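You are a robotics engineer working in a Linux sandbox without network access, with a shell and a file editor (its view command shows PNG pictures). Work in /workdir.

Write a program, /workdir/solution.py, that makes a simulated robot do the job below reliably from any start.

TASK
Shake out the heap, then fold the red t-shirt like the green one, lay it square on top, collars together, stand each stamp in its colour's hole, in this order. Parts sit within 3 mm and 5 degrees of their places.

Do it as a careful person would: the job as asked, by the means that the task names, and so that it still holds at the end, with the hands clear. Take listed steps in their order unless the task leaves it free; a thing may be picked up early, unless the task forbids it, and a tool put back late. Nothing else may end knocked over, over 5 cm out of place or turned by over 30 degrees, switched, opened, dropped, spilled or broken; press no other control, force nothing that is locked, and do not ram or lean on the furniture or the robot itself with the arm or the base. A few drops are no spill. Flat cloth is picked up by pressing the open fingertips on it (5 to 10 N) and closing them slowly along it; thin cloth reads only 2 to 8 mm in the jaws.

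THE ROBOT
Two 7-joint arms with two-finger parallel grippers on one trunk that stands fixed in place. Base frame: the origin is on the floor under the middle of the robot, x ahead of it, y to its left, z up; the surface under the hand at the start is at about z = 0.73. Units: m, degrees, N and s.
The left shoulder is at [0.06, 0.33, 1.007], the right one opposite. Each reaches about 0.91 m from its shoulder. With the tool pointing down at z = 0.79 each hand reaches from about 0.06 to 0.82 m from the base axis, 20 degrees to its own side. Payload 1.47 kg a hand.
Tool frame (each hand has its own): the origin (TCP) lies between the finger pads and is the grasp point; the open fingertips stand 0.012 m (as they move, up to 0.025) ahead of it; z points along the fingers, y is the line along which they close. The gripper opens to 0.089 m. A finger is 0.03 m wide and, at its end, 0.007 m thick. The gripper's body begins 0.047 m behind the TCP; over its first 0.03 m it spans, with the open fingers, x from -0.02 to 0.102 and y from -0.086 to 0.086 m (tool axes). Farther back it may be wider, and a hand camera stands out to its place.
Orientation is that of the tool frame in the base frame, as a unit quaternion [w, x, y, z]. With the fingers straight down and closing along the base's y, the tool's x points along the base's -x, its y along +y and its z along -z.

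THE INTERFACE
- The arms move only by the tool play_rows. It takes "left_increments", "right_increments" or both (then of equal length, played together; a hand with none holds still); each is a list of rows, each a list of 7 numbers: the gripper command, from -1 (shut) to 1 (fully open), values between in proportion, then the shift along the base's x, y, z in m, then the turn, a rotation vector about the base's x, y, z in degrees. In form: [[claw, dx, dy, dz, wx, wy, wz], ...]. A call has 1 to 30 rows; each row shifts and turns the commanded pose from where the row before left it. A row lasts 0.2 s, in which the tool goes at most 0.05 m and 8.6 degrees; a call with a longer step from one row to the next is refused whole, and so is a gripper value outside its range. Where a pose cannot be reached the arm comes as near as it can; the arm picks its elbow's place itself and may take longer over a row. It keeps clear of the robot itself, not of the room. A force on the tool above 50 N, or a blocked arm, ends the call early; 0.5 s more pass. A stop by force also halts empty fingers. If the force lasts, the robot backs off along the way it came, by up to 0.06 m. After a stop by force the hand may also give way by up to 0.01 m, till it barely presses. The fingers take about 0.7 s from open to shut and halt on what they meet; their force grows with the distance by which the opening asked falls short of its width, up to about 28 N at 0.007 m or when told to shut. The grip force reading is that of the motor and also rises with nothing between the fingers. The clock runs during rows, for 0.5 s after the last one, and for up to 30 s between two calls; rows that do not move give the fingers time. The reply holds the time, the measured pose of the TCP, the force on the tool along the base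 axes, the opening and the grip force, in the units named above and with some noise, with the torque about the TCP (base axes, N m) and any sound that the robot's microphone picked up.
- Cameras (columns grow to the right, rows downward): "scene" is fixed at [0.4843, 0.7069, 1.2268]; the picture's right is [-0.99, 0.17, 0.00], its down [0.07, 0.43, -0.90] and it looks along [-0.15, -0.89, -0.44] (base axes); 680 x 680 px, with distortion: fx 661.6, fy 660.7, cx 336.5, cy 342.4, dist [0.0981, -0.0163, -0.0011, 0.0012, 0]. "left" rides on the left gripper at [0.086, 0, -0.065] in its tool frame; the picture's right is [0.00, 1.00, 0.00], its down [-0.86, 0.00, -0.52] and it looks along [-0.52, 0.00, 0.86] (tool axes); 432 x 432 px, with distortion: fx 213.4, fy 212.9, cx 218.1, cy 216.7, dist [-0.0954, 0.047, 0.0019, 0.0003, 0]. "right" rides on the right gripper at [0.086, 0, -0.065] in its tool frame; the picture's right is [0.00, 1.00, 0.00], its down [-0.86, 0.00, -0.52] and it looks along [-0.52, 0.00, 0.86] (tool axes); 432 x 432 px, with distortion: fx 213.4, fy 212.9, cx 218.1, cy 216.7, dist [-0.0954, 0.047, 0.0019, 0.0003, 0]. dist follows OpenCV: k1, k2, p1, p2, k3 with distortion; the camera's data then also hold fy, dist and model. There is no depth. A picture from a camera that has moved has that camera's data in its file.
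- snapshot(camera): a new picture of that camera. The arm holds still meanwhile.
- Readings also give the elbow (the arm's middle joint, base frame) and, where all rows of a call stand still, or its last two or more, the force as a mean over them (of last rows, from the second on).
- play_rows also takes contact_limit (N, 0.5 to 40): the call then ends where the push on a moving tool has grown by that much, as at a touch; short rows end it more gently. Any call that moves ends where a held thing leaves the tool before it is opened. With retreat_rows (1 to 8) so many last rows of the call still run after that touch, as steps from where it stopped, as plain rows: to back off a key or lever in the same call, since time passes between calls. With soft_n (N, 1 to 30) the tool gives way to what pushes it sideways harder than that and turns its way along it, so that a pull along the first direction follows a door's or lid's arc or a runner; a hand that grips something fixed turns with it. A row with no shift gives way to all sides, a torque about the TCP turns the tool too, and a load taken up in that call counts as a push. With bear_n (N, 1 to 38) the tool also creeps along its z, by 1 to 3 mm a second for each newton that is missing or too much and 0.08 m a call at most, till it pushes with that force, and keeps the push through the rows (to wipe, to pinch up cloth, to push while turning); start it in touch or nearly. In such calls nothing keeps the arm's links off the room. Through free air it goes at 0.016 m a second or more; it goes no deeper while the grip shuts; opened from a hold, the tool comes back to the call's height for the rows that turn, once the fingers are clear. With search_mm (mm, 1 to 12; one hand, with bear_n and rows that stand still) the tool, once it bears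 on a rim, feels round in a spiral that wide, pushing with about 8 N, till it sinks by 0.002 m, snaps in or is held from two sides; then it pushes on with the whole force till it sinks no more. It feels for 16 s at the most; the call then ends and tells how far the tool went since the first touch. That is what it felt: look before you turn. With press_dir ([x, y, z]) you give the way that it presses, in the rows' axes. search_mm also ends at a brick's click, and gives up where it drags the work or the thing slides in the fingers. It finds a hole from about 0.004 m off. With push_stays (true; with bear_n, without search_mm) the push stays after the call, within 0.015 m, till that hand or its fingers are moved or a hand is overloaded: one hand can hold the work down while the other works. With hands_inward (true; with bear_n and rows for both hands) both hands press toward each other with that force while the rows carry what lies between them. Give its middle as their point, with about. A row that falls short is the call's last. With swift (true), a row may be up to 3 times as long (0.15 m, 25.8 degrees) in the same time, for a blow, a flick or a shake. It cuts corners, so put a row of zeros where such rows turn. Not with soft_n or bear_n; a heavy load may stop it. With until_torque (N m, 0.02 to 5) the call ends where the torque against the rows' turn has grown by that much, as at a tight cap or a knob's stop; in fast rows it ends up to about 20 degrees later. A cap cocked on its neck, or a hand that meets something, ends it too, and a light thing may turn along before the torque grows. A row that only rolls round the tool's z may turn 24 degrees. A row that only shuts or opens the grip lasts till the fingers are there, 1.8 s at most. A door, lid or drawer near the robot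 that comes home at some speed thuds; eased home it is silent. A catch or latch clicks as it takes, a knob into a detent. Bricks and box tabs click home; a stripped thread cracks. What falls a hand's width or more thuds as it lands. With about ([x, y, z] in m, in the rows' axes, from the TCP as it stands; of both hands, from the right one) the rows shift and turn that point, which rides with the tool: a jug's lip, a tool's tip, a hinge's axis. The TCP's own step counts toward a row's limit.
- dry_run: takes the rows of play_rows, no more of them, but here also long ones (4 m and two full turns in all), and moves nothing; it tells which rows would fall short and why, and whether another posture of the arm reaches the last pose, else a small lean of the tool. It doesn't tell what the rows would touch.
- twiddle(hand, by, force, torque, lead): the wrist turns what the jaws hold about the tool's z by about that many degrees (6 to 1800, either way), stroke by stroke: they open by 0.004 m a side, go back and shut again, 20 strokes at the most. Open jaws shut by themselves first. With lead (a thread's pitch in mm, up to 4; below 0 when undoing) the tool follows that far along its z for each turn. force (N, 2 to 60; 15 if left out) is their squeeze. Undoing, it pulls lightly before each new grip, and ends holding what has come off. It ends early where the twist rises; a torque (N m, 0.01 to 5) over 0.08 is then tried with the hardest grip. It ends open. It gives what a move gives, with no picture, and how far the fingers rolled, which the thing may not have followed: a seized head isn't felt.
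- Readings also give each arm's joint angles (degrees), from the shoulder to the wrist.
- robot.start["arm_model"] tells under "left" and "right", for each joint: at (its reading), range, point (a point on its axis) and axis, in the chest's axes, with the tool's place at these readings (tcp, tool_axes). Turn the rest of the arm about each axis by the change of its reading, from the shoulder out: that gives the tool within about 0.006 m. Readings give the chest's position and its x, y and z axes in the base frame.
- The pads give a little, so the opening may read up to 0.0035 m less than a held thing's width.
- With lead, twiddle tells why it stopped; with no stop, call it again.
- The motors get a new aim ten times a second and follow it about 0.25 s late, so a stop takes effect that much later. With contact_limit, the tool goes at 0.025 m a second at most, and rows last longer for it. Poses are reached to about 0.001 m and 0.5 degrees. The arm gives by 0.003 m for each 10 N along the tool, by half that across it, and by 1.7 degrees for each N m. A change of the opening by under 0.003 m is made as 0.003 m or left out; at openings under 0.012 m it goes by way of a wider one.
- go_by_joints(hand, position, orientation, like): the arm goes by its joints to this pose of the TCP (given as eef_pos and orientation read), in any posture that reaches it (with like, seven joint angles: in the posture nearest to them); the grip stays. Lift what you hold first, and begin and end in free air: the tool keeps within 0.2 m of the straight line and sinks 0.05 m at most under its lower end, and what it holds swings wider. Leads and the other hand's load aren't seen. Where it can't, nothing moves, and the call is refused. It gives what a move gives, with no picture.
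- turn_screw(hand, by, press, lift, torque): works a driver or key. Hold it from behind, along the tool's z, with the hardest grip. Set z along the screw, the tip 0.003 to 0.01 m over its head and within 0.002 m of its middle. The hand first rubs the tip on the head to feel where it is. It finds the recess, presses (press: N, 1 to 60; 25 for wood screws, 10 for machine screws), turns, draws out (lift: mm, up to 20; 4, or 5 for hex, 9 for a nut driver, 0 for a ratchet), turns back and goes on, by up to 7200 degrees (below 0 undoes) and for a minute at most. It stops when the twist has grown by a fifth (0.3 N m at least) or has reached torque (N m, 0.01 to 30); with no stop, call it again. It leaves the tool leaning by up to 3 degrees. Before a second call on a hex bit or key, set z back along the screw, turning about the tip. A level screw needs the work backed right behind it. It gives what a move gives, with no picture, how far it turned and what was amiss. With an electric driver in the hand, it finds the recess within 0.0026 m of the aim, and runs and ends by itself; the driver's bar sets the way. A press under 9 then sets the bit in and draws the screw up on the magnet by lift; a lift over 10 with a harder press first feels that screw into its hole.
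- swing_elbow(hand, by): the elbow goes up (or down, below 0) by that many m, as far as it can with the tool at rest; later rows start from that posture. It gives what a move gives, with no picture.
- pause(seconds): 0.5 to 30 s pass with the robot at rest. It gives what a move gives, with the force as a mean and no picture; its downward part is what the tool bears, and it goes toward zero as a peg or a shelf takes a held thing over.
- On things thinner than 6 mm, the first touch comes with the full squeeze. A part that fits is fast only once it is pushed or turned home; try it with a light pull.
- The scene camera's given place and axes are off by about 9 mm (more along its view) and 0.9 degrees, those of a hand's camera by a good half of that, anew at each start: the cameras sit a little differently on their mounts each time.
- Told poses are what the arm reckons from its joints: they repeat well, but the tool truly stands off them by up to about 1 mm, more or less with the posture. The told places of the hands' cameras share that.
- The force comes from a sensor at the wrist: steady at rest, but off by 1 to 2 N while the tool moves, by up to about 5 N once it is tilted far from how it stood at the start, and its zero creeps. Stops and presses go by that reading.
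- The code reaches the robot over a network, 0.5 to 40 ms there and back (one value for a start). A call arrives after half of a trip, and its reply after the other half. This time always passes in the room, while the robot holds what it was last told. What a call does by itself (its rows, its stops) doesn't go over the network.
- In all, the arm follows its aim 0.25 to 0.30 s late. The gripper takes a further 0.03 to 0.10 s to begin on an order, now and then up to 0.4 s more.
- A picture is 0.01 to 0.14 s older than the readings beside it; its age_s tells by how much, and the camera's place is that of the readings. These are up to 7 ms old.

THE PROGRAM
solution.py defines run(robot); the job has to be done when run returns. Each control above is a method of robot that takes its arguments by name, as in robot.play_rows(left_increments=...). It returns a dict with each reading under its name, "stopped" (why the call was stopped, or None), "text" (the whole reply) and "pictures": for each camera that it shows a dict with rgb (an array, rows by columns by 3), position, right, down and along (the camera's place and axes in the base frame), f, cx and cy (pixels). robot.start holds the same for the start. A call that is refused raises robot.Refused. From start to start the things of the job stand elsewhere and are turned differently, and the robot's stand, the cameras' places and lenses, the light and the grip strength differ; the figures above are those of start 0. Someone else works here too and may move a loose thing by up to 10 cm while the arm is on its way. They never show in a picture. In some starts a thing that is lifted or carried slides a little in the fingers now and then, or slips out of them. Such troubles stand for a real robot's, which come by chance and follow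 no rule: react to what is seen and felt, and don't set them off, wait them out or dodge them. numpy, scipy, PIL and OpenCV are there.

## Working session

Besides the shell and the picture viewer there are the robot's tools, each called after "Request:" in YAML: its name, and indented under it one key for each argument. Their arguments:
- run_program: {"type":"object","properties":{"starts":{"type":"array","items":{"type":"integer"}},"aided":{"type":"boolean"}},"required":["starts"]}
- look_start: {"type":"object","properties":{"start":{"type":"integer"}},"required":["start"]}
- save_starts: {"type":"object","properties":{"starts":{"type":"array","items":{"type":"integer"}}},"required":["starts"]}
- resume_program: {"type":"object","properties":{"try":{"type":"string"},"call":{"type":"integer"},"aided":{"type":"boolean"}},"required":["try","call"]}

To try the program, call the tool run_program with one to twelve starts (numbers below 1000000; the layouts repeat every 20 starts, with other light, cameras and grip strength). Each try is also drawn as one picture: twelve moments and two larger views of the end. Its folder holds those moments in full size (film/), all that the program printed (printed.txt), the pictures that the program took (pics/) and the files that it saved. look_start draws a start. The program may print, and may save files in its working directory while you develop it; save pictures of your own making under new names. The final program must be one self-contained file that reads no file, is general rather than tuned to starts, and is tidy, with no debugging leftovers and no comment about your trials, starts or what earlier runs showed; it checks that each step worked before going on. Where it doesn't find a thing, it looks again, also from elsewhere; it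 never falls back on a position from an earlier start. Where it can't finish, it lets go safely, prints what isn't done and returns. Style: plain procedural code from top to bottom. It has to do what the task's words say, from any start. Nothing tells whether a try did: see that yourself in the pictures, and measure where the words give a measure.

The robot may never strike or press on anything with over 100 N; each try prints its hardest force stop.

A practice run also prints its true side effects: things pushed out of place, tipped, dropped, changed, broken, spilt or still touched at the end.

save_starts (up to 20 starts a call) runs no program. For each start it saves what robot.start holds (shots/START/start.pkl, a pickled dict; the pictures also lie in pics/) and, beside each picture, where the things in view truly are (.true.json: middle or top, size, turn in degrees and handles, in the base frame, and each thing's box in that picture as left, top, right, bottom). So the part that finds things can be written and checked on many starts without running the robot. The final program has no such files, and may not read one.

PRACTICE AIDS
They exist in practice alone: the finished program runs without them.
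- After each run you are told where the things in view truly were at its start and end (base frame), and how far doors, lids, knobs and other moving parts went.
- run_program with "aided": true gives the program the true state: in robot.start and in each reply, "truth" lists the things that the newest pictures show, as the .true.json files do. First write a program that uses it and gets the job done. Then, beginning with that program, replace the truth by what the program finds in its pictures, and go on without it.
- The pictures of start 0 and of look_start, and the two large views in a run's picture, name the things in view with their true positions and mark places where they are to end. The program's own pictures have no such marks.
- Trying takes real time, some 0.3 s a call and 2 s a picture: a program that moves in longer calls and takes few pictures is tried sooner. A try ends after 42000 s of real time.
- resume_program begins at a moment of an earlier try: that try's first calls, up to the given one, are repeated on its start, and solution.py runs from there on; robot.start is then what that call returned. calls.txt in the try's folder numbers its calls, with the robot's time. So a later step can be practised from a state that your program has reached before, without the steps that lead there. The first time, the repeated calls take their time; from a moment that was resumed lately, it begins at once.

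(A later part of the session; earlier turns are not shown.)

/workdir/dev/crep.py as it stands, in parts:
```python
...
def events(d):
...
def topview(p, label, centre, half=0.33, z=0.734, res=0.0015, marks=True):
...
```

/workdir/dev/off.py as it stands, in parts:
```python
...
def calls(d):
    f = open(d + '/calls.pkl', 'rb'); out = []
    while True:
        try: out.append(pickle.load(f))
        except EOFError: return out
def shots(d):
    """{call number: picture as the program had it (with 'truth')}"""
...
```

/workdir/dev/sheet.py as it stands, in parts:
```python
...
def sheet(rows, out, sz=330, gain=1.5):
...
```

View /workdir/tmp/a1.png

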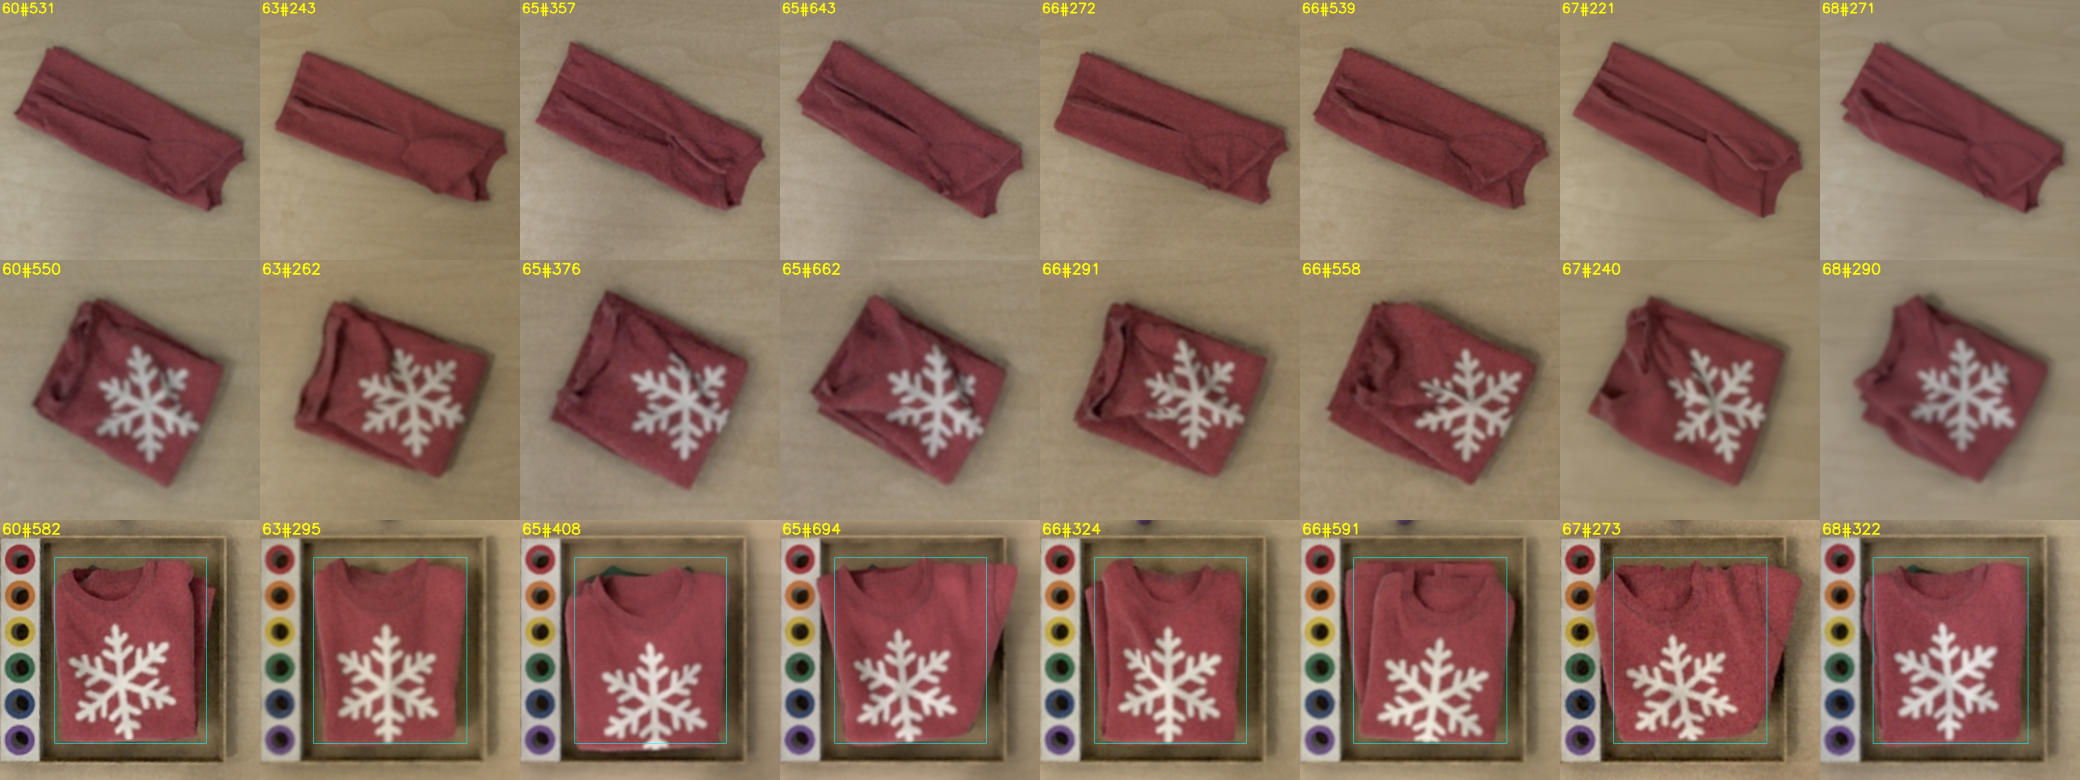

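View /workdir/tmp/a.png

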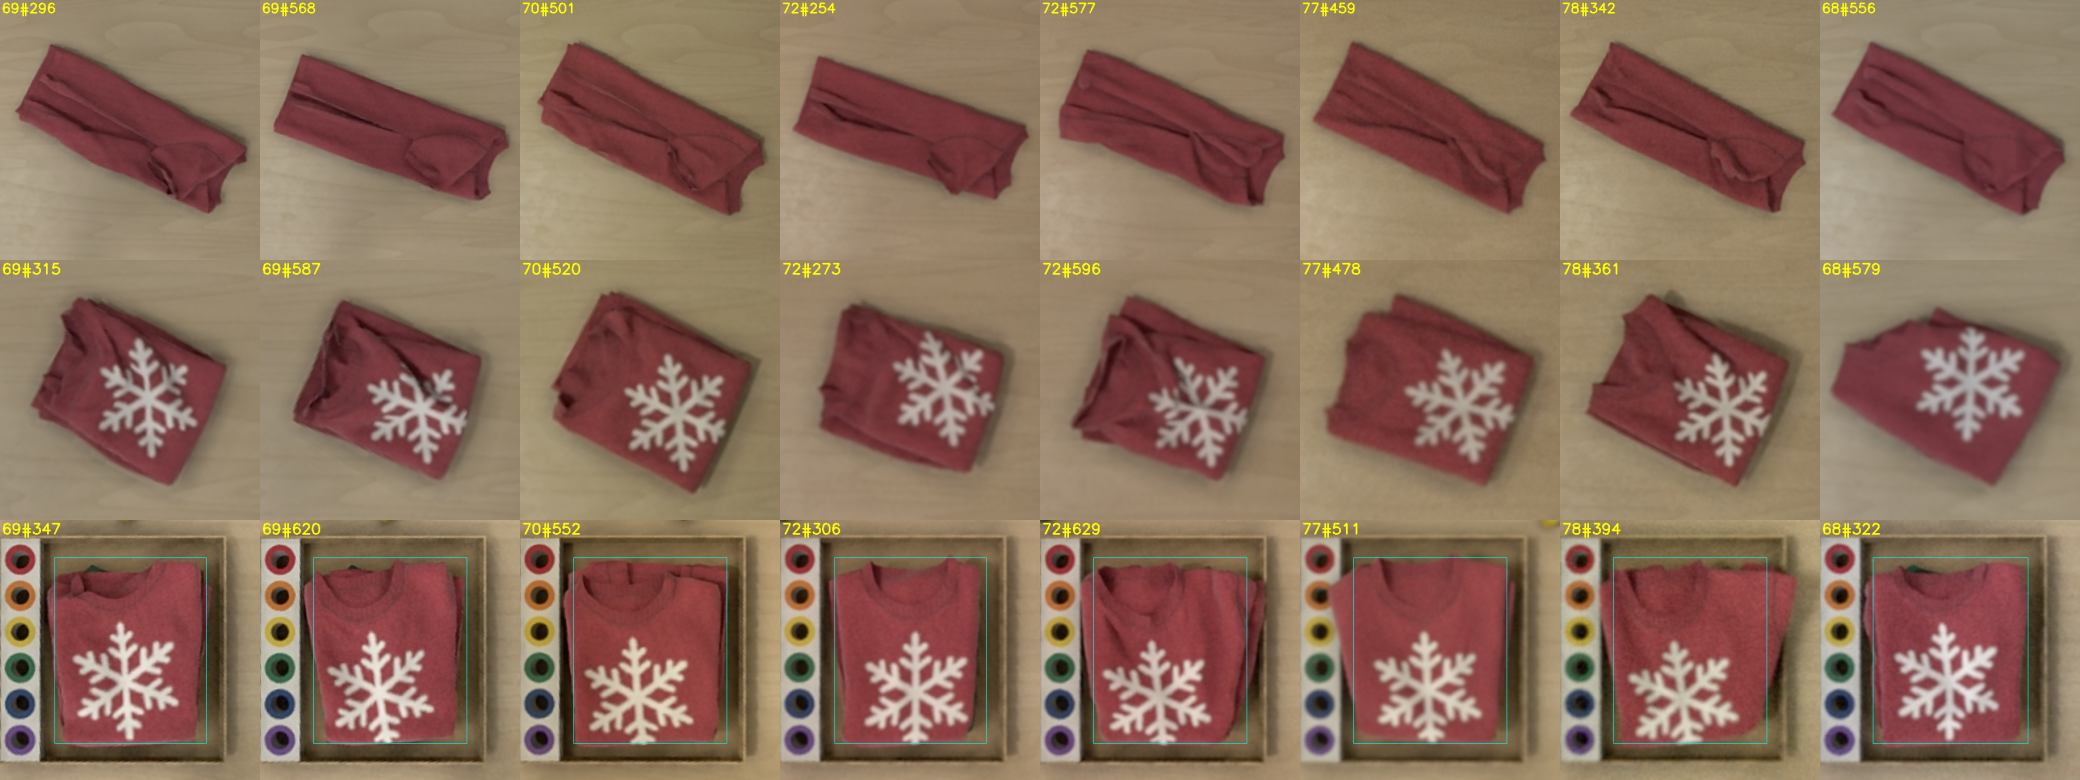

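```bash
cd /workdir; ls runs | sed 's/_start.*//' | uniq -c; ls runs | grep "01[0-3]"; grep -l "'way'" runs/*/solution.py | head -30; cat dev/ids.py; cat dev/e4.py | head -60
```

```text
      1 002
      1 003
      5 004
     12 005
      2 006
      6 007
      3 008
     12 009
     12 010
     12 011
     12 012
     12 013
     12 014
     12 015
010_start21
010_start22
010_start23
010_start24
010_start26
010_start27
010_start29
010_start30
010_start32
010_start34
010_start53
010_start8
011_start0
011_start1
011_start10
011_start13
011_start2
011_start3
011_start4
011_start5
011_start6
011_start7
011_start8
011_start9
012_start11
012_start12
012_start14
012_start15
012_start16
012_start17
012_start18
012_start19
012_start20
012_start21
012_start24
012_start33
013_start0
013_start1
013_start10
013_start13
013_start18
013_start2
013_start3
013_start5
013_start6
013_start7
013_start8
013_start9
runs/011_start0/solution.py
runs/011_start1/solution.py
runs/011_start10/solution.py
runs/011_start13/solution.py
runs/011_start2/solution.py
runs/011_start3/solution.py
runs/011_start4/solution.py
runs/011_start5/solution.py
runs/011_start6/solution.py
runs/011_start7/solution.py
runs/011_start8/solution.py
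runs/011_start9/solution.py
runs/012_start11/solution.py
runs/012_start12/solution.py
runs/012_start14/solution.py
runs/012_start15/solution.py
runs/012_start16/solution.py
runs/012_start17/solution.py
runs/012_start18/solution.py
runs/012_start19/solution.py
runs/012_start20/solution.py
runs/012_start21/solution.py
runs/012_start24/solution.py
runs/012_start33/solution.py
runs/013_start0/solution.py
runs/013_start1/solution.py
runs/013_start10/solution.py
runs/013_start13/solution.py
runs/013_start18/solution.py
runs/013_start2/solution.py
IDS = {0: [0.3886, 0.0458, 1.0585, 0.3454, -0.3074, 0.9993], 1: [0.389, 0.043, 1.0975, 0.3915, -0.2467, 1.0209], 2: [0.3879, 0.0538, 1.0764, 0.3965, -0.3292, 1.0828], 3: [0.3856, 0.0679, 1.095, 0.4252, -0.3401, 1.0687], 4: [0.4532, 0.0911, 1.0097, 0.4329, -0.3128, 1.0463], 5: [0.3885, 0.0482, 1.0696, 0.3614, -0.3307, 1.0962], 6: [0.3895, 0.0411, 1.0727, 0.4519, -0.364, 1.0583], 7: [0.4598, 0.0507, 1.0012, 0.3957, -0.2399, 1.0878], 8: [0.4965, 0.0817, 0.989, 0.4352, -0.3103, 1.0589], 9: [0.4596, 0.0535, 1.0159, 0.4474, -0.4115, 1.0535], 10: [0.4573, 0.0714, 1.0444, 0.3926, -0.2449, 1.0711], 11: [0.3881, 0.0495, 1.0962, 0.4063, -0.3463, 1.0261], 12: [0.3902, 0.0356, 1.0975, 0.4439, -0.3675, 0.9922], 13: [0.4546, -0.0864, 1.0095, 0.3798, -0.5429, 1.0961], 14: [0.462, 0.0205, 1.097, 0.411, -0.3662, 1.0807], 15: [0.4436, 0.1321, 1.015, 0.4038, -0.2278, 1.0848], 16: [0.4513, 0.1027, 1.0211, 0.4144, -0.3021, 1.0583], 17: [0.4627, 0.0111, 1.0053, 0.3567, -0.3656, 1.0957], 18: [0.3899, 0.0323, 1.0977, 0.3737, -0.2731, 1.0704], 19: [0.3848, 0.0726, 1.0887, 0.377, -0.2687, 1.0864]}
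def which(robot):
    v = np.array(list(robot.start['left_eef_pos']) + list(robot.start['right_eef_pos']))
    return min(IDS, key=lambda k: np.linalg.norm(v - IDS[k]))

def quat(R):
    x, y, z, w = Rot.from_matrix(R).as_quat()
    return [float(w), float(x), float(y), float(z)]

def run(robot):
    begin(robot)
    pickle.dump({k: v for k, v in robot.start.items() if k != 'pictures'}, open('start.pkl', 'wb'))
    rng = np.random.default_rng(int(robot.start['pictures']['scene']['rgb'].sum()) % 100000)
    go(dict(left=at([0.42, 0.3], 1.12), right=at([0.45, -0.15], 1.12)))
    for rep in range(5):
        for h, xy, like in (('left', [0.45, 0.35], [0, -10, 0, 100, 0, 80, 0]), ('right', [0.48, -0.1], [[30, 0, 0, 100, 0, 80, 0], [-60, -25, 70, 100, 25, 90, 0], [100, 20, -70, 100, 25, 90, 0]][rep % 3])):
            s = at(xy, 1.1, angle(np.array(xy) - SHOULDER[h][:2]) + 180, [0, 0], 0.0888)
            call('go_by_joints', hand=h, position=s[:3].tolist(), orientation=quat(frame(s)), like=like)
            S['aim'][h] = s
        for leg in range(8):
            goal = {}
            for h in HANDS:
                xy = np.array([rng.uniform(0.28, 0.68), rng.uniform(0.28, 0.5) if h == 'left' else rng.uniform(-0.25, 0.02)])
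                z = rng.uniform(0.9, 1.25)
                goal[h] = at(xy, z, angle(xy - SHOULDER[h][:2]) + 180 + rng.uniform(-100, 100), reach_lean(h, xy, z) + rng.normal(0, 8, 2))
            go(goal)
    r = robot.dry_run(right_increments=[[1, 0.05, 0, 0, 0, 0, 0]] * 2)
    log(r)
    r = robot.dry_run(right_increments=[[1, 0.5, 0, 0, 0, 0, 0]] * 2)
    log(r)
```

```bash
cd /workdir; grep -n "'way'" runs/011_start0/solution.py runs/012_start11/solution.py | cut -c1-260; sed -n '/^def carry_to_pile/,/^def [a-z_]*(/p' runs/012_start11/solution.py; cat > tmp/c27.py <<'E'
"""All piles of runs: c27.py size cols RUN..."""
import sys; sys.path.insert(0,'/workdir/dev')
from crep import *
ims=[]
for run in sys.argv[3:]:
  for d in sorted(glob.glob(f'runs/{run}_start*')):
    if not os.path.exists(d+'/calls.pkl'): continue
    ev=events(d); reds=[n for n,lab in ev if lab.startswith('seen red')]
    if not reds: continue
    S=shots(d); way=re.search(r"way\W+([FC])",open(d+'/log.txt').read())
    for m in reds:
        c=np.mean(list(S[m]['rings'].values()),0)-(0,0.14)
        im,pix=topview(S[m],f"{run}/{d.split('start')[1]} {way[1] if way else ''}",c,0.16,0.766,0.0007,marks=False)
        ims.append(np.uint8(255*(im/255.)**0.75))
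cols=int(sys.argv[2]); sheet([ims[i:i+cols] for i in range(0,len(ims),cols)],'tmp/a.png',int(sys.argv[1]))
E
python3 tmp/c27.py 250 7 010 011 012 013
```

```text
runs/011_start0/solution.py:937:    if P['way'] == 'A':
runs/011_start0/solution.py:1264:                peek('way', 'scene', 'left')
runs/012_start11/solution.py:982:    if P['way'] == 'A':
runs/012_start11/solution.py:1316:                peek('way', 'scene', 'left')
def carry_to_pile(shirt, toward, pile):
    """Lifts the folded shirt by its fold and lays it on the pile, its collar first."""
    end, span = end_of(shirt, toward)
    stations, turn = way_to_pile(end, pile, 0.29)
    stations += [(*placed(pile, (0, ahead)), height, turn)
                 for ahead, height in ((0.12, 0.28), (0.12, 0.24), (0.12, 0.24), (0.06, 0.195), (-0.05, 0.10), (-0.113, 0.045))]
    return by_its_end(shirt, end, stations, pile[:2], P['bed'] + 0.002)


def fold_shirt():
```

View /workdir/tmp/a.png

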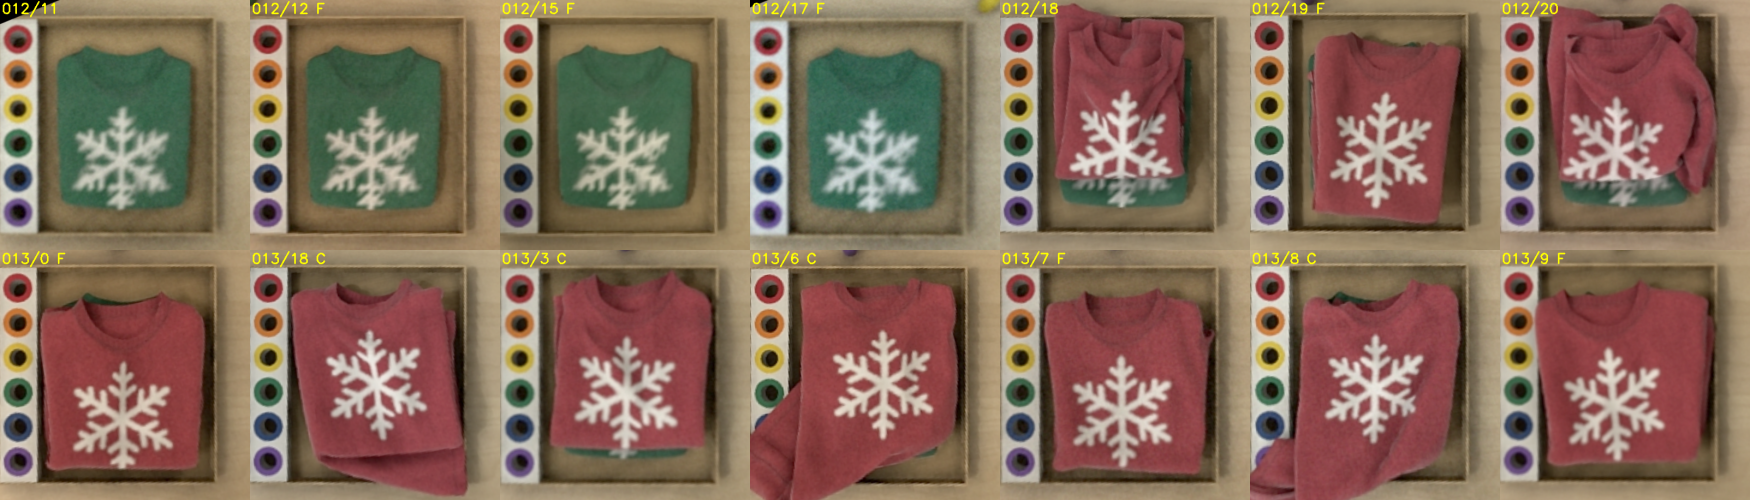

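```bash
cd /workdir; awk '/^#2[12][0-9] |^#2[3-7][0-9] |\* /' runs/015_start67/log.txt | sed -n '/^#219/,/^#275/p' | cut -c1-260; sed -n 215,226p runs/015_start67/calls.txt | cut -c1-200; for r in 014_start42 014_start44 015_start63 015_start72; do grep -B3 "\* HALF" runs/$r/log.txt | head -4 | cut -c1-100; grep -B9 "\* HALF" runs/$r/log.txt | grep "^#" | head -3 | cut -c1-80;  done
```

```text
#219 go_by_joints n=0 t=341.2 dt=2.0 real=1 | l [0.4701 0.2138 1.2241] w=0.0887 F=[-0.1, 0.4, -0.4] J=[16, -17, 0, 96, 0, 86, 0]
#220 play_rows n=2 t=342.9 dt=1.7 real=1 | l [0.4699 0.2128 1.2252] w=0.0887 F=[-0.2, 0.4, -0.3] J=[16, -17, 0, 96, 0, 86, 0]
#221 SNAP left
#222 go_by_joints n=0 t=344.9 dt=2.0 real=1 | l [0.4407 0.3991 1.1008] w=0.0887 F=[0.0, 0.0, -0.2] J=[-10, -17, 0, 113, 0, 85, -10]
  * SEEN shirt
  * TRUE None
  * FOLDED 2 (array([   0.5448,    0.1995, -118.9797]), array([0.1745, 0.4423])) [-0.0014  0.004   0.004   0.004   0.0013  0.0013 -0.0059] 0
  * HALF [   0.4339    0.0082 -118.9797] [ 0.0654 -0.0272 -0.0654 -0.0272] 0.4423 0.1437
  * option 0.0234 0.0734 {'left': (array([  0.3936,   0.0616,   0.7572, -28.9797,  12.2471,  -6.783 ,   0.036 ]), array([ 118.,  -37.,  -76.,  142.,  -56.,   48., -129.])), 'right': (array([   0.5013,    0.0033,    0.7572, -224.9797,   -9.903 ,    9.896 ,    0
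  * option -0.0575 -1.0079 {'left': (array([  0.5022,   0.0008,   0.7563, -12.9797,  -6.8211,   1.5722,   0.036 ]), array([ -13.,   44.,   65.,   94.,  -37.,   74., -133.])), 'right': (array([   0.3936,    0.0616,    0.7572, -208.9797,   12.2471,   -6.783 ,   
#223 play_rows n=1 t=348.9 dt=4.0 real=2 | l [0.4399 0.3995 1.1005] w=0.036 F=[-0.1, 0.0, -0.1] J=[-10, -17, 0, 113, 0, 85, -10] | r [ 0.52   -0.2696  1.1196] w=0.036 F=[0.1, 0.1, 0.2] J=[12, -2, -4, 94, 0, 88, 8]
#224 go_by_joints n=0 t=352.1 dt=3.2 real=2 | l [0.3933 0.0608 0.8854] w=0.036 F=[0.1, 0.5, -0.4] J=[117, -35, -75, 142, -55, 47, -130]
#225 go_by_joints n=0 t=353.9 dt=1.8 real=1 | r [0.501  0.0029 0.8863] w=0.036 F=[0.2, -0.1, 0.5] J=[57, 25, -30, 100, 29, 64, 60]
#226 play_rows n=3 t=355.0 dt=1.1 real=1 | l [0.3935 0.0621 0.8462] w=0.036 F=[-0.1, 0.4, -0.2] J=[123, -31, -85, 144, -58, 39, -127] | r [0.5007 0.0031 0.8464] w=0.036 F=[0.0, -0.1, 0.4] J=[56, 29, -28, 102, 31, 60, 58]
#227 SNAP left
  * differ left 0.0533
#228 SNAP right
  * differ right 0.1124
#229 play_rows n=4 t=356.7 dt=1.7 real=9 | l [0.3943 0.0615 0.7605] w=0.0364 F=[-0.6, 1.9, 8.1] J=[148, -33, -115, 142, -77, 29, -113] | r [0.5018 0.0037 0.7593] w=0.036 F=[-0.4, 0.1, 4.4] J=[53, 38, -23, 104, 37, 50, 52]
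#230 play_rows n=5 t=358.2 dt=1.5 real=21 | l [0.3931 0.0615 0.7688] w=0.0016 F=[0.0, 0.4, 0.4] J=[146, -31, -113, 142, -74, 28, -115] | r [0.5005 0.0028 0.7692] w=0.0032 F=[0.2, -0.3, 0.5] J=[54, 36, -24, 104, 36, 51, 54]
#231 play_rows n=15 t=361.9 dt=3.7 real=52 | l [0.4842 0.2257 0.7838] w=0.0016 F=[0.1, 0.2, 0.1] J=[109, -50, -101, 140, -79, 42, -144] | r [0.5885 0.1643 0.7846] w=0.0032 F=[-0.1, -0.5, 0.3] J=[51, 59, -20, 63, 39, 56, 66]
  * PEEK held
#232 SNAP scene
#233 play_rows n=4 t=363.6 dt=1.7 real=26 | l [0.4962 0.2483 0.7834] w=0.0275 F=[-0.2, 0.3, -0.2] J=[107, -51, -102, 139, -78, 43, -149] | r [0.6007 0.1863 0.784 ] w=0.0284 F=[0.0, -0.2, 0.2] J=[48, 67, -20, 49, 37, 60, 70]
#234 play_rows n=3 t=364.8 dt=1.2 real=13 | l [0.4961 0.2478 0.8697] w=0.0275 F=[0.0, 0.4, -0.4] J=[97, -50, -84, 138, -64, 52, -156] | r [0.601  0.186  0.8706] w=0.0284 F=[0.0, -0.1, 0.6] J=[48, 61, -20, 44, 35, 69, 74]
#235 go_by_joints n=0 t=366.8 dt=2.0 real=5 | r [ 0.5198 -0.271   1.1198] w=0.0284 F=[0.7, -0.2, -0.3] J=[9, -2, -2, 94, 0, 88, 7]
#236 go_by_joints n=0 t=370.3 dt=3.5 real=2 | l [0.4401 0.3996 1.0999] w=0.0275 F=[0.0, 0.1, -0.1] J=[-10, -18, -1, 113, 0, 84, -10]
  * STEP half True
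  * look left [0.4975 0.123 ] 0.045 [  0.4376   0.1514   1.225  154.6571  13.5564  -6.4205   0.0888] [ -7. -20.  23.  97.  10.  87.  -8.]
#237 play_rows n=1 t=371.6 dt=1.3 real=1 | l [0.44   0.3997 1.1   ] w=0.0887 F=[0.0, 0.1, -0.2] J=[-9, -18, -1, 113, 0, 84, -10]
#238 go_by_joints n=0 t=372.7 dt=1.1 real=1 | l [0.4368 0.1494 1.2253] w=0.0887 F=[-0.1, 0.4, -0.4] J=[-6, -20, 23, 97, 10, 87, -8]
#239 play_rows n=2 t=373.7 dt=1.0 real=1 | l [0.4377 0.1515 1.2248] w=0.0887 F=[-0.3, 0.4, -0.4] J=[-6, -20, 22, 97, 10, 87, -8]
#240 SNAP left
#241 go_by_joints n=0 t=374.9 dt=1.2 real=1 | l [0.4393 0.4005 1.0988] w=0.0887 F=[0.2, 0.1, -0.4] J=[-10, -17, -1, 113, 0, 85, -10]
  * SEEN shirt
  * TRUE None
  * look right [ 0.3655 -0.1282] 0.04 [  0.3102  -0.1647   1.089  213.3961  12.5233   8.2564   0.0888] [-15. -57.  27. 138.  30.  83. -31.]
#242 play_rows n=1 t=376.4 dt=1.5 real=1 | r [ 0.5201 -0.2702  1.1199] w=0.0887 F=[0.0, -0.2, 0.1] J=[9, -2, -1, 94, 0, 88, 7]
#243 go_by_joints n=0 t=378.2 dt=1.8 real=1 | r [ 0.3102 -0.1653  1.0885] w=0.0887 F=[0.1, -0.5, 0.2] J=[-16, -58, 28, 138, 31, 83, -31]
#244 play_rows n=2 t=379.1 dt=0.9 real=1 | r [ 0.3103 -0.165   1.0889] w=0.0887 F=[0.1, -0.2, 0.1] J=[-16, -58, 28, 138, 31, 83, -31]
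#245 SNAP right
#246 go_by_joints n=0 t=381.1 dt=2.0 real=1 | r [ 0.5205 -0.2701  1.1199] w=0.0887 F=[-0.1, -0.1, 0.3] J=[6, -2, 1, 94, 0, 88, 7]
  * look right [ 0.3657 -0.2684] 0.0382 [  0.3007  -0.2814   1.069  191.3362  14.7074   2.9485   0.0888] [-17. -64.  15. 148.  19.  82. -21.]
#247 go_by_joints n=0 t=383.3 dt=2.2 real=1 | r [ 0.3004 -0.2819  1.0685] w=0.0887 F=[0.1, -0.1, 0.1] J=[-17, -64, 15, 148, 19, 82, -20]
#248 play_rows n=2 t=384.2 dt=0.9 real=1 | r [ 0.3007 -0.2817  1.069 ] w=0.0887 F=[0.1, -0.2, 0.2] J=[-17, -64, 15, 148, 19, 82, -20]
#249 SNAP right
#250 go_by_joints n=0 t=387.0 dt=2.8 real=2 | r [ 0.5199 -0.2703  1.1198] w=0.0887 F=[0.0, -0.1, 0.2] J=[6, -2, 1, 94, 0, 88, 7]
  * SEEN green
  * TRUE None
  * FOLDED 3 (array([  0.5075,   0.1298, 247.5572]), array([0.1816, 0.2095])) 1338
  * PILE [ 0.3647 -0.2684  0.    ] [0.18  0.218]
  * option 0.0113 0.0761 {'left': (array([  0.4066,   0.0738,   0.7602, 321.5572,  10.9652,  -8.7043,   0.036 ]), array([-42., -36.,  76., 142.,  54.,  46., 139.])), 'right': (array([  0.5423,   0.019 ,   0.7593, 157.5572,  -6.4698,   2.6723,   0.036 ]), array
#251 play_rows n=1 t=390.5 dt=3.5 real=2 | l [0.4401 0.4003 1.0997] w=0.036 F=[0.0, 0.0, -0.3] J=[-10, -18, 0, 113, 0, 84, -10] | r [ 0.5199 -0.2706  1.1198] w=0.036 F=[0.1, -0.1, 0.1] J=[6, -2, 1, 94, 0, 88, 7]
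#252 go_by_joints n=0 t=394.2 dt=3.7 real=2 | l [0.4061 0.074  0.8857] w=0.036 F=[0.0, 0.4, -0.3] J=[-41, -35, 76, 142, 53, 45, 140]
#253 go_by_joints n=0 t=396.3 dt=2.1 real=1 | r [0.5423 0.0192 0.8844] w=0.036 F=[-0.1, 0.0, 0.3] J=[1, 40, 45, 86, -22, 68, 70]
#254 play_rows n=3 t=397.4 dt=1.1 real=1 | l [0.4061 0.0736 0.8468] w=0.036 F=[0.0, 0.6, -0.2] J=[-48, -32, 86, 143, 57, 37, 138] | r [0.5425 0.0191 0.845 ] w=0.036 F=[-0.2, -0.2, 0.2] J=[2, 42, 43, 89, -24, 64, 71]
#255 SNAP left
  * differ left 0.0592
#256 SNAP right
  * differ right 0.0828
#257 play_rows n=4 t=398.9 dt=1.5 real=12 | l [0.4083 0.0741 0.7637] w=0.0364 F=[0.6, 1.5, 7.8] J=[-72, -33, 116, 142, 74, 26, 124] | r [0.5421 0.0204 0.7622] w=0.036 F=[-0.2, -0.1, 5.2] J=[4, 50, 39, 91, -28, 55, 73]
#258 play_rows n=5 t=400.5 dt=1.6 real=35 | l [0.4072 0.0735 0.7724] w=0.0065 F=[0.7, 0.4, -0.1] J=[-70, -31, 113, 142, 72, 27, 126] | r [0.5414 0.0191 0.7712] w=0.0023 F=[-0.3, 0.2, 0.1] J=[4, 49, 39, 91, -28, 56, 73]
#259 play_rows n=30 t=407.0 dt=6.5 real=101 | l [ 0.3331 -0.1957  0.8559] w=0.0056 F=[0.4, 0.0, -0.5] J=[17, 34, 49, 107, -23, 41, 148] | r [ 0.3341 -0.3424  0.8551] w=0.002 F=[0.0, 0.3, 0.2] J=[-23, -30, 18, 163, 21, 48, 68]
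#260 play_rows n=2 t=408.1 dt=1.1 real=22 | l [ 0.276  -0.1964  0.8011] w=0.0056 F=[0.5, -0.1, -0.1] J=[22, 36, 45, 115, -28, 31, 157] | r [ 0.2793 -0.343   0.8001] w=0.002 F=[0.2, 0.3, -0.1] J=[-22, -28, 18, 172, 22, 43, 65]
  * PEEK held
#261 SNAP scene
#262 play_rows n=4 t=409.9 dt=1.8 real=29 | l [ 0.2516 -0.1958  0.8013] w=0.0275 F=[0.6, 0.4, -0.4] J=[24, 34, 45, 117, -28, 30, 160] | r [ 0.255  -0.3428  0.8005] w=0.0281 F=[-0.2, -0.2, 0.2] J=[-21, -36, 17, 177, 23, 46, 65]
#263 play_rows n=3 t=411.0 dt=1.1 real=10 | l [ 0.2507 -0.1958  0.8699] w=0.0275 F=[0.2, 0.3, -0.1] J=[17, 27, 54, 116, -21, 38, 156] | r [ 0.2541 -0.3425  0.8698] w=0.0281 F=[0.1, 0.0, 0.0] J=[-23, -50, 14, 171, 18, 66, 67]
#264 go_by_joints n=0 t=413.4 dt=2.4 real=2 | r [ 0.5205 -0.2695  1.1196] w=0.0281 F=[0.0, -0.1, 0.1] J=[5, -2, 2, 94, 0, 88, 8]
#265 go_by_joints n=0 t=417.3 dt=3.9 real=3 | l [0.4399 0.4006 1.0998] w=0.0275 F=[0.1, 0.0, -0.2] J=[-9, -18, -1, 113, 0, 84, -10]
  * STEP pile True
  * look right [ 0.3657 -0.1284] 0.04 [  0.3104  -0.1648   1.089  213.3575  12.5288   8.2479   0.0888] [-15. -57.  27. 138.  30.  83. -31.]
#266 play_rows n=1 t=418.7 dt=1.4 real=1 | r [ 0.5201 -0.2698  1.1197] w=0.0887 F=[-0.1, -0.1, 0.1] J=[5, -2, 2, 94, 0, 88, 8]
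#267 go_by_joints n=0 t=420.6 dt=1.9 real=1 | r [ 0.3102 -0.1651  1.0884] w=0.0887 F=[0.1, 0.0, 0.2] J=[-16, -58, 28, 138, 31, 83, -31]
#268 play_rows n=2 t=421.5 dt=0.9 real=1 | r [ 0.3104 -0.165   1.0892] w=0.0887 F=[0.0, -0.1, 0.3] J=[-16, -58, 28, 138, 31, 83, -31]
#269 SNAP right
#270 go_by_joints n=0 t=423.4 dt=1.9 real=1 | r [ 0.5207 -0.2709  1.12  ] w=0.0887 F=[-0.2, -0.1, 0.4] J=[5, -2, 2, 94, 0, 88, 7]
  * look right [ 0.3655 -0.2681] 0.0382 [  0.3005  -0.2812   1.069  191.3979  14.7042   2.9643   0.0888] [-17. -64.  15. 148.  19.  82. -21.]
#271 go_by_joints n=0 t=425.5 dt=2.1 real=2 | r [ 0.3    -0.2813  1.0687] w=0.0887 F=[0.1, 0.0, 0.1] J=[-17, -64, 15, 148, 19, 82, -21]
#272 play_rows n=2 t=426.5 dt=1.0 real=1 | r [ 0.3002 -0.2812  1.0692] w=0.0887 F=[0.0, -0.1, 0.1] J=[-17, -64, 15, 148, 19, 82, -21]
#273 SNAP right
#274 go_by_joints n=0 t=429.2 dt=2.7 real=2 | r [ 0.5191 -0.2703  1.1198] w=0.0887 F=[0.1, 0.0, 0.2] J=[5, -2, 2, 94, 0, 88, 7]
  * SEEN red
  * TRUE None
  * LAID [ 2.82  2.19 21.86  1.26  0.72  0.39  0.66] [0.048  0.0021 0.03   0.008 ] [0.2244 0.259 ] [-0.0089 -0.0042]
  * ROUND 1
  * look right [ 0.3647 -0.2684] 0.0383 [  0.2997  -0.2815   1.225  191.3724  14.7055   2.9578   0.0888] [-20. -50.  12. 115.  15. 100. -19.]
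#275 go_by_joints n=0 t=431.0 dt=1.8 real=1 | r [ 0.299  -0.2818  1.2243] w=0.0887 F=[0.1, -0.2, -0.1] J=[-20, -50, 12, 115, 15, 100, -19]
215 334.0 s play_rows
216 336.2 s go_by_joints
217 338.0 s go_by_joints
218 339.2 s play_rows
219 341.2 s go_by_joints
220 342.9 s play_rows
221 342.9 s snapshot
222 344.9 s go_by_joints
223 348.9 s play_rows
224 352.1 s go_by_joints
225 353.9 s go_by_joints
226 355.0 s play_rows
  * SEEN shirt
  * TRUE {'centre': [0.477, 0.211, 0.738], 'corners': [[0.347, 0.04, 0.742], [0.483, 0.005, 0.741], 
  * FOLDED 2 (array([   0.482 ,    0.2195, -113.0851]), array([0.1873, 0.4433])) [-0.0052 -0.0007  0
  * HALF [   0.407     0.0105 -113.0851] [ 0.0713 -0.0065 -0.0713 -0.0238] 0.4433 0.1684
#190 play_rows n=1 t=302.8 dt=1.4 real=1 | l [0.4402 0.4004 1.1002] w=0.0884 F=[
#191 go_by_joints n=0 t=303.9 dt=1.1 real=1 | l [0.3954 0.2395 1.2259] w=0.0884 
#192 play_rows n=2 t=304.8 dt=0.9 real=1 | l [0.3962 0.2407 1.2247] w=0.0884 F=[
  * SEEN shirt
  * TRUE {'centre': [0.456, 0.213, 0.737], 'corners': [[0.306, 0.071, 0.738], [0.478, 0.008, 0.74], 
  * FOLDED 2 (array([   0.4645,    0.2229, -110.5561]), array([0.1992, 0.4391])) [0.0203 0.026  0.02
  * HALF [   0.3856    0.018  -110.5561] [ 0.0905 -0.0211 -0.0905 -0.0227] 0.4391 0.18
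#243 play_rows n=1 t=383.3 dt=1.2 real=1 | l [0.4399 0.3999 1.1001] w=0.0887 F=[
#244 go_by_joints n=0 t=385.1 dt=1.8 real=1 | l [0.3879 0.2368 1.2247] w=0.0887 
#245 play_rows n=2 t=386.8 dt=1.7 real=1 | l [0.3869 0.2355 1.225 ] w=0.0887 F=[
  * SEEN shirt
  * TRUE None
  * FOLDED 2 (array([   0.4814,    0.2285, -111.8014]), array([0.1664, 0.4412])) [-0.0015  0.     -0
  * HALF [  0.4019   0.0227 248.1986] [ 0.064 -0.026 -0.064 -0.026] 0.4412 0.1833
#240 play_rows n=1 t=384.9 dt=1.4 real=1 | l [0.44   0.3996 1.1001] w=0.0889 F=[
#241 go_by_joints n=0 t=386.1 dt=1.2 real=1 | l [0.3964 0.2466 1.2258] w=0.0889 
#242 play_rows n=2 t=387.1 dt=1.0 real=1 | l [0.3973 0.2473 1.2251] w=0.0889 F=[
  * SEEN shirt
  * TRUE None
  * FOLDED 2 (array([   0.456 ,    0.2258, -108.869 ]), array([0.1708, 0.4377])) [-0.0078 -0.0046 -0
  * HALF [  0.3923   0.0162 251.131 ] [ 0.064 -0.024 -0.064 -0.024] 0.4377 0.1813
#251 play_rows n=1 t=392.4 dt=1.5 real=1 | l [0.4404 0.4001 1.0996] w=0.0888 F=[
#252 go_by_joints n=0 t=394.2 dt=1.8 real=1 | l [0.3891 0.2363 1.2241] w=0.0888 
#253 play_rows n=2 t=396.0 dt=1.8 real=1 | l [0.3887 0.2352 1.2254] w=0.0888 F=[
```

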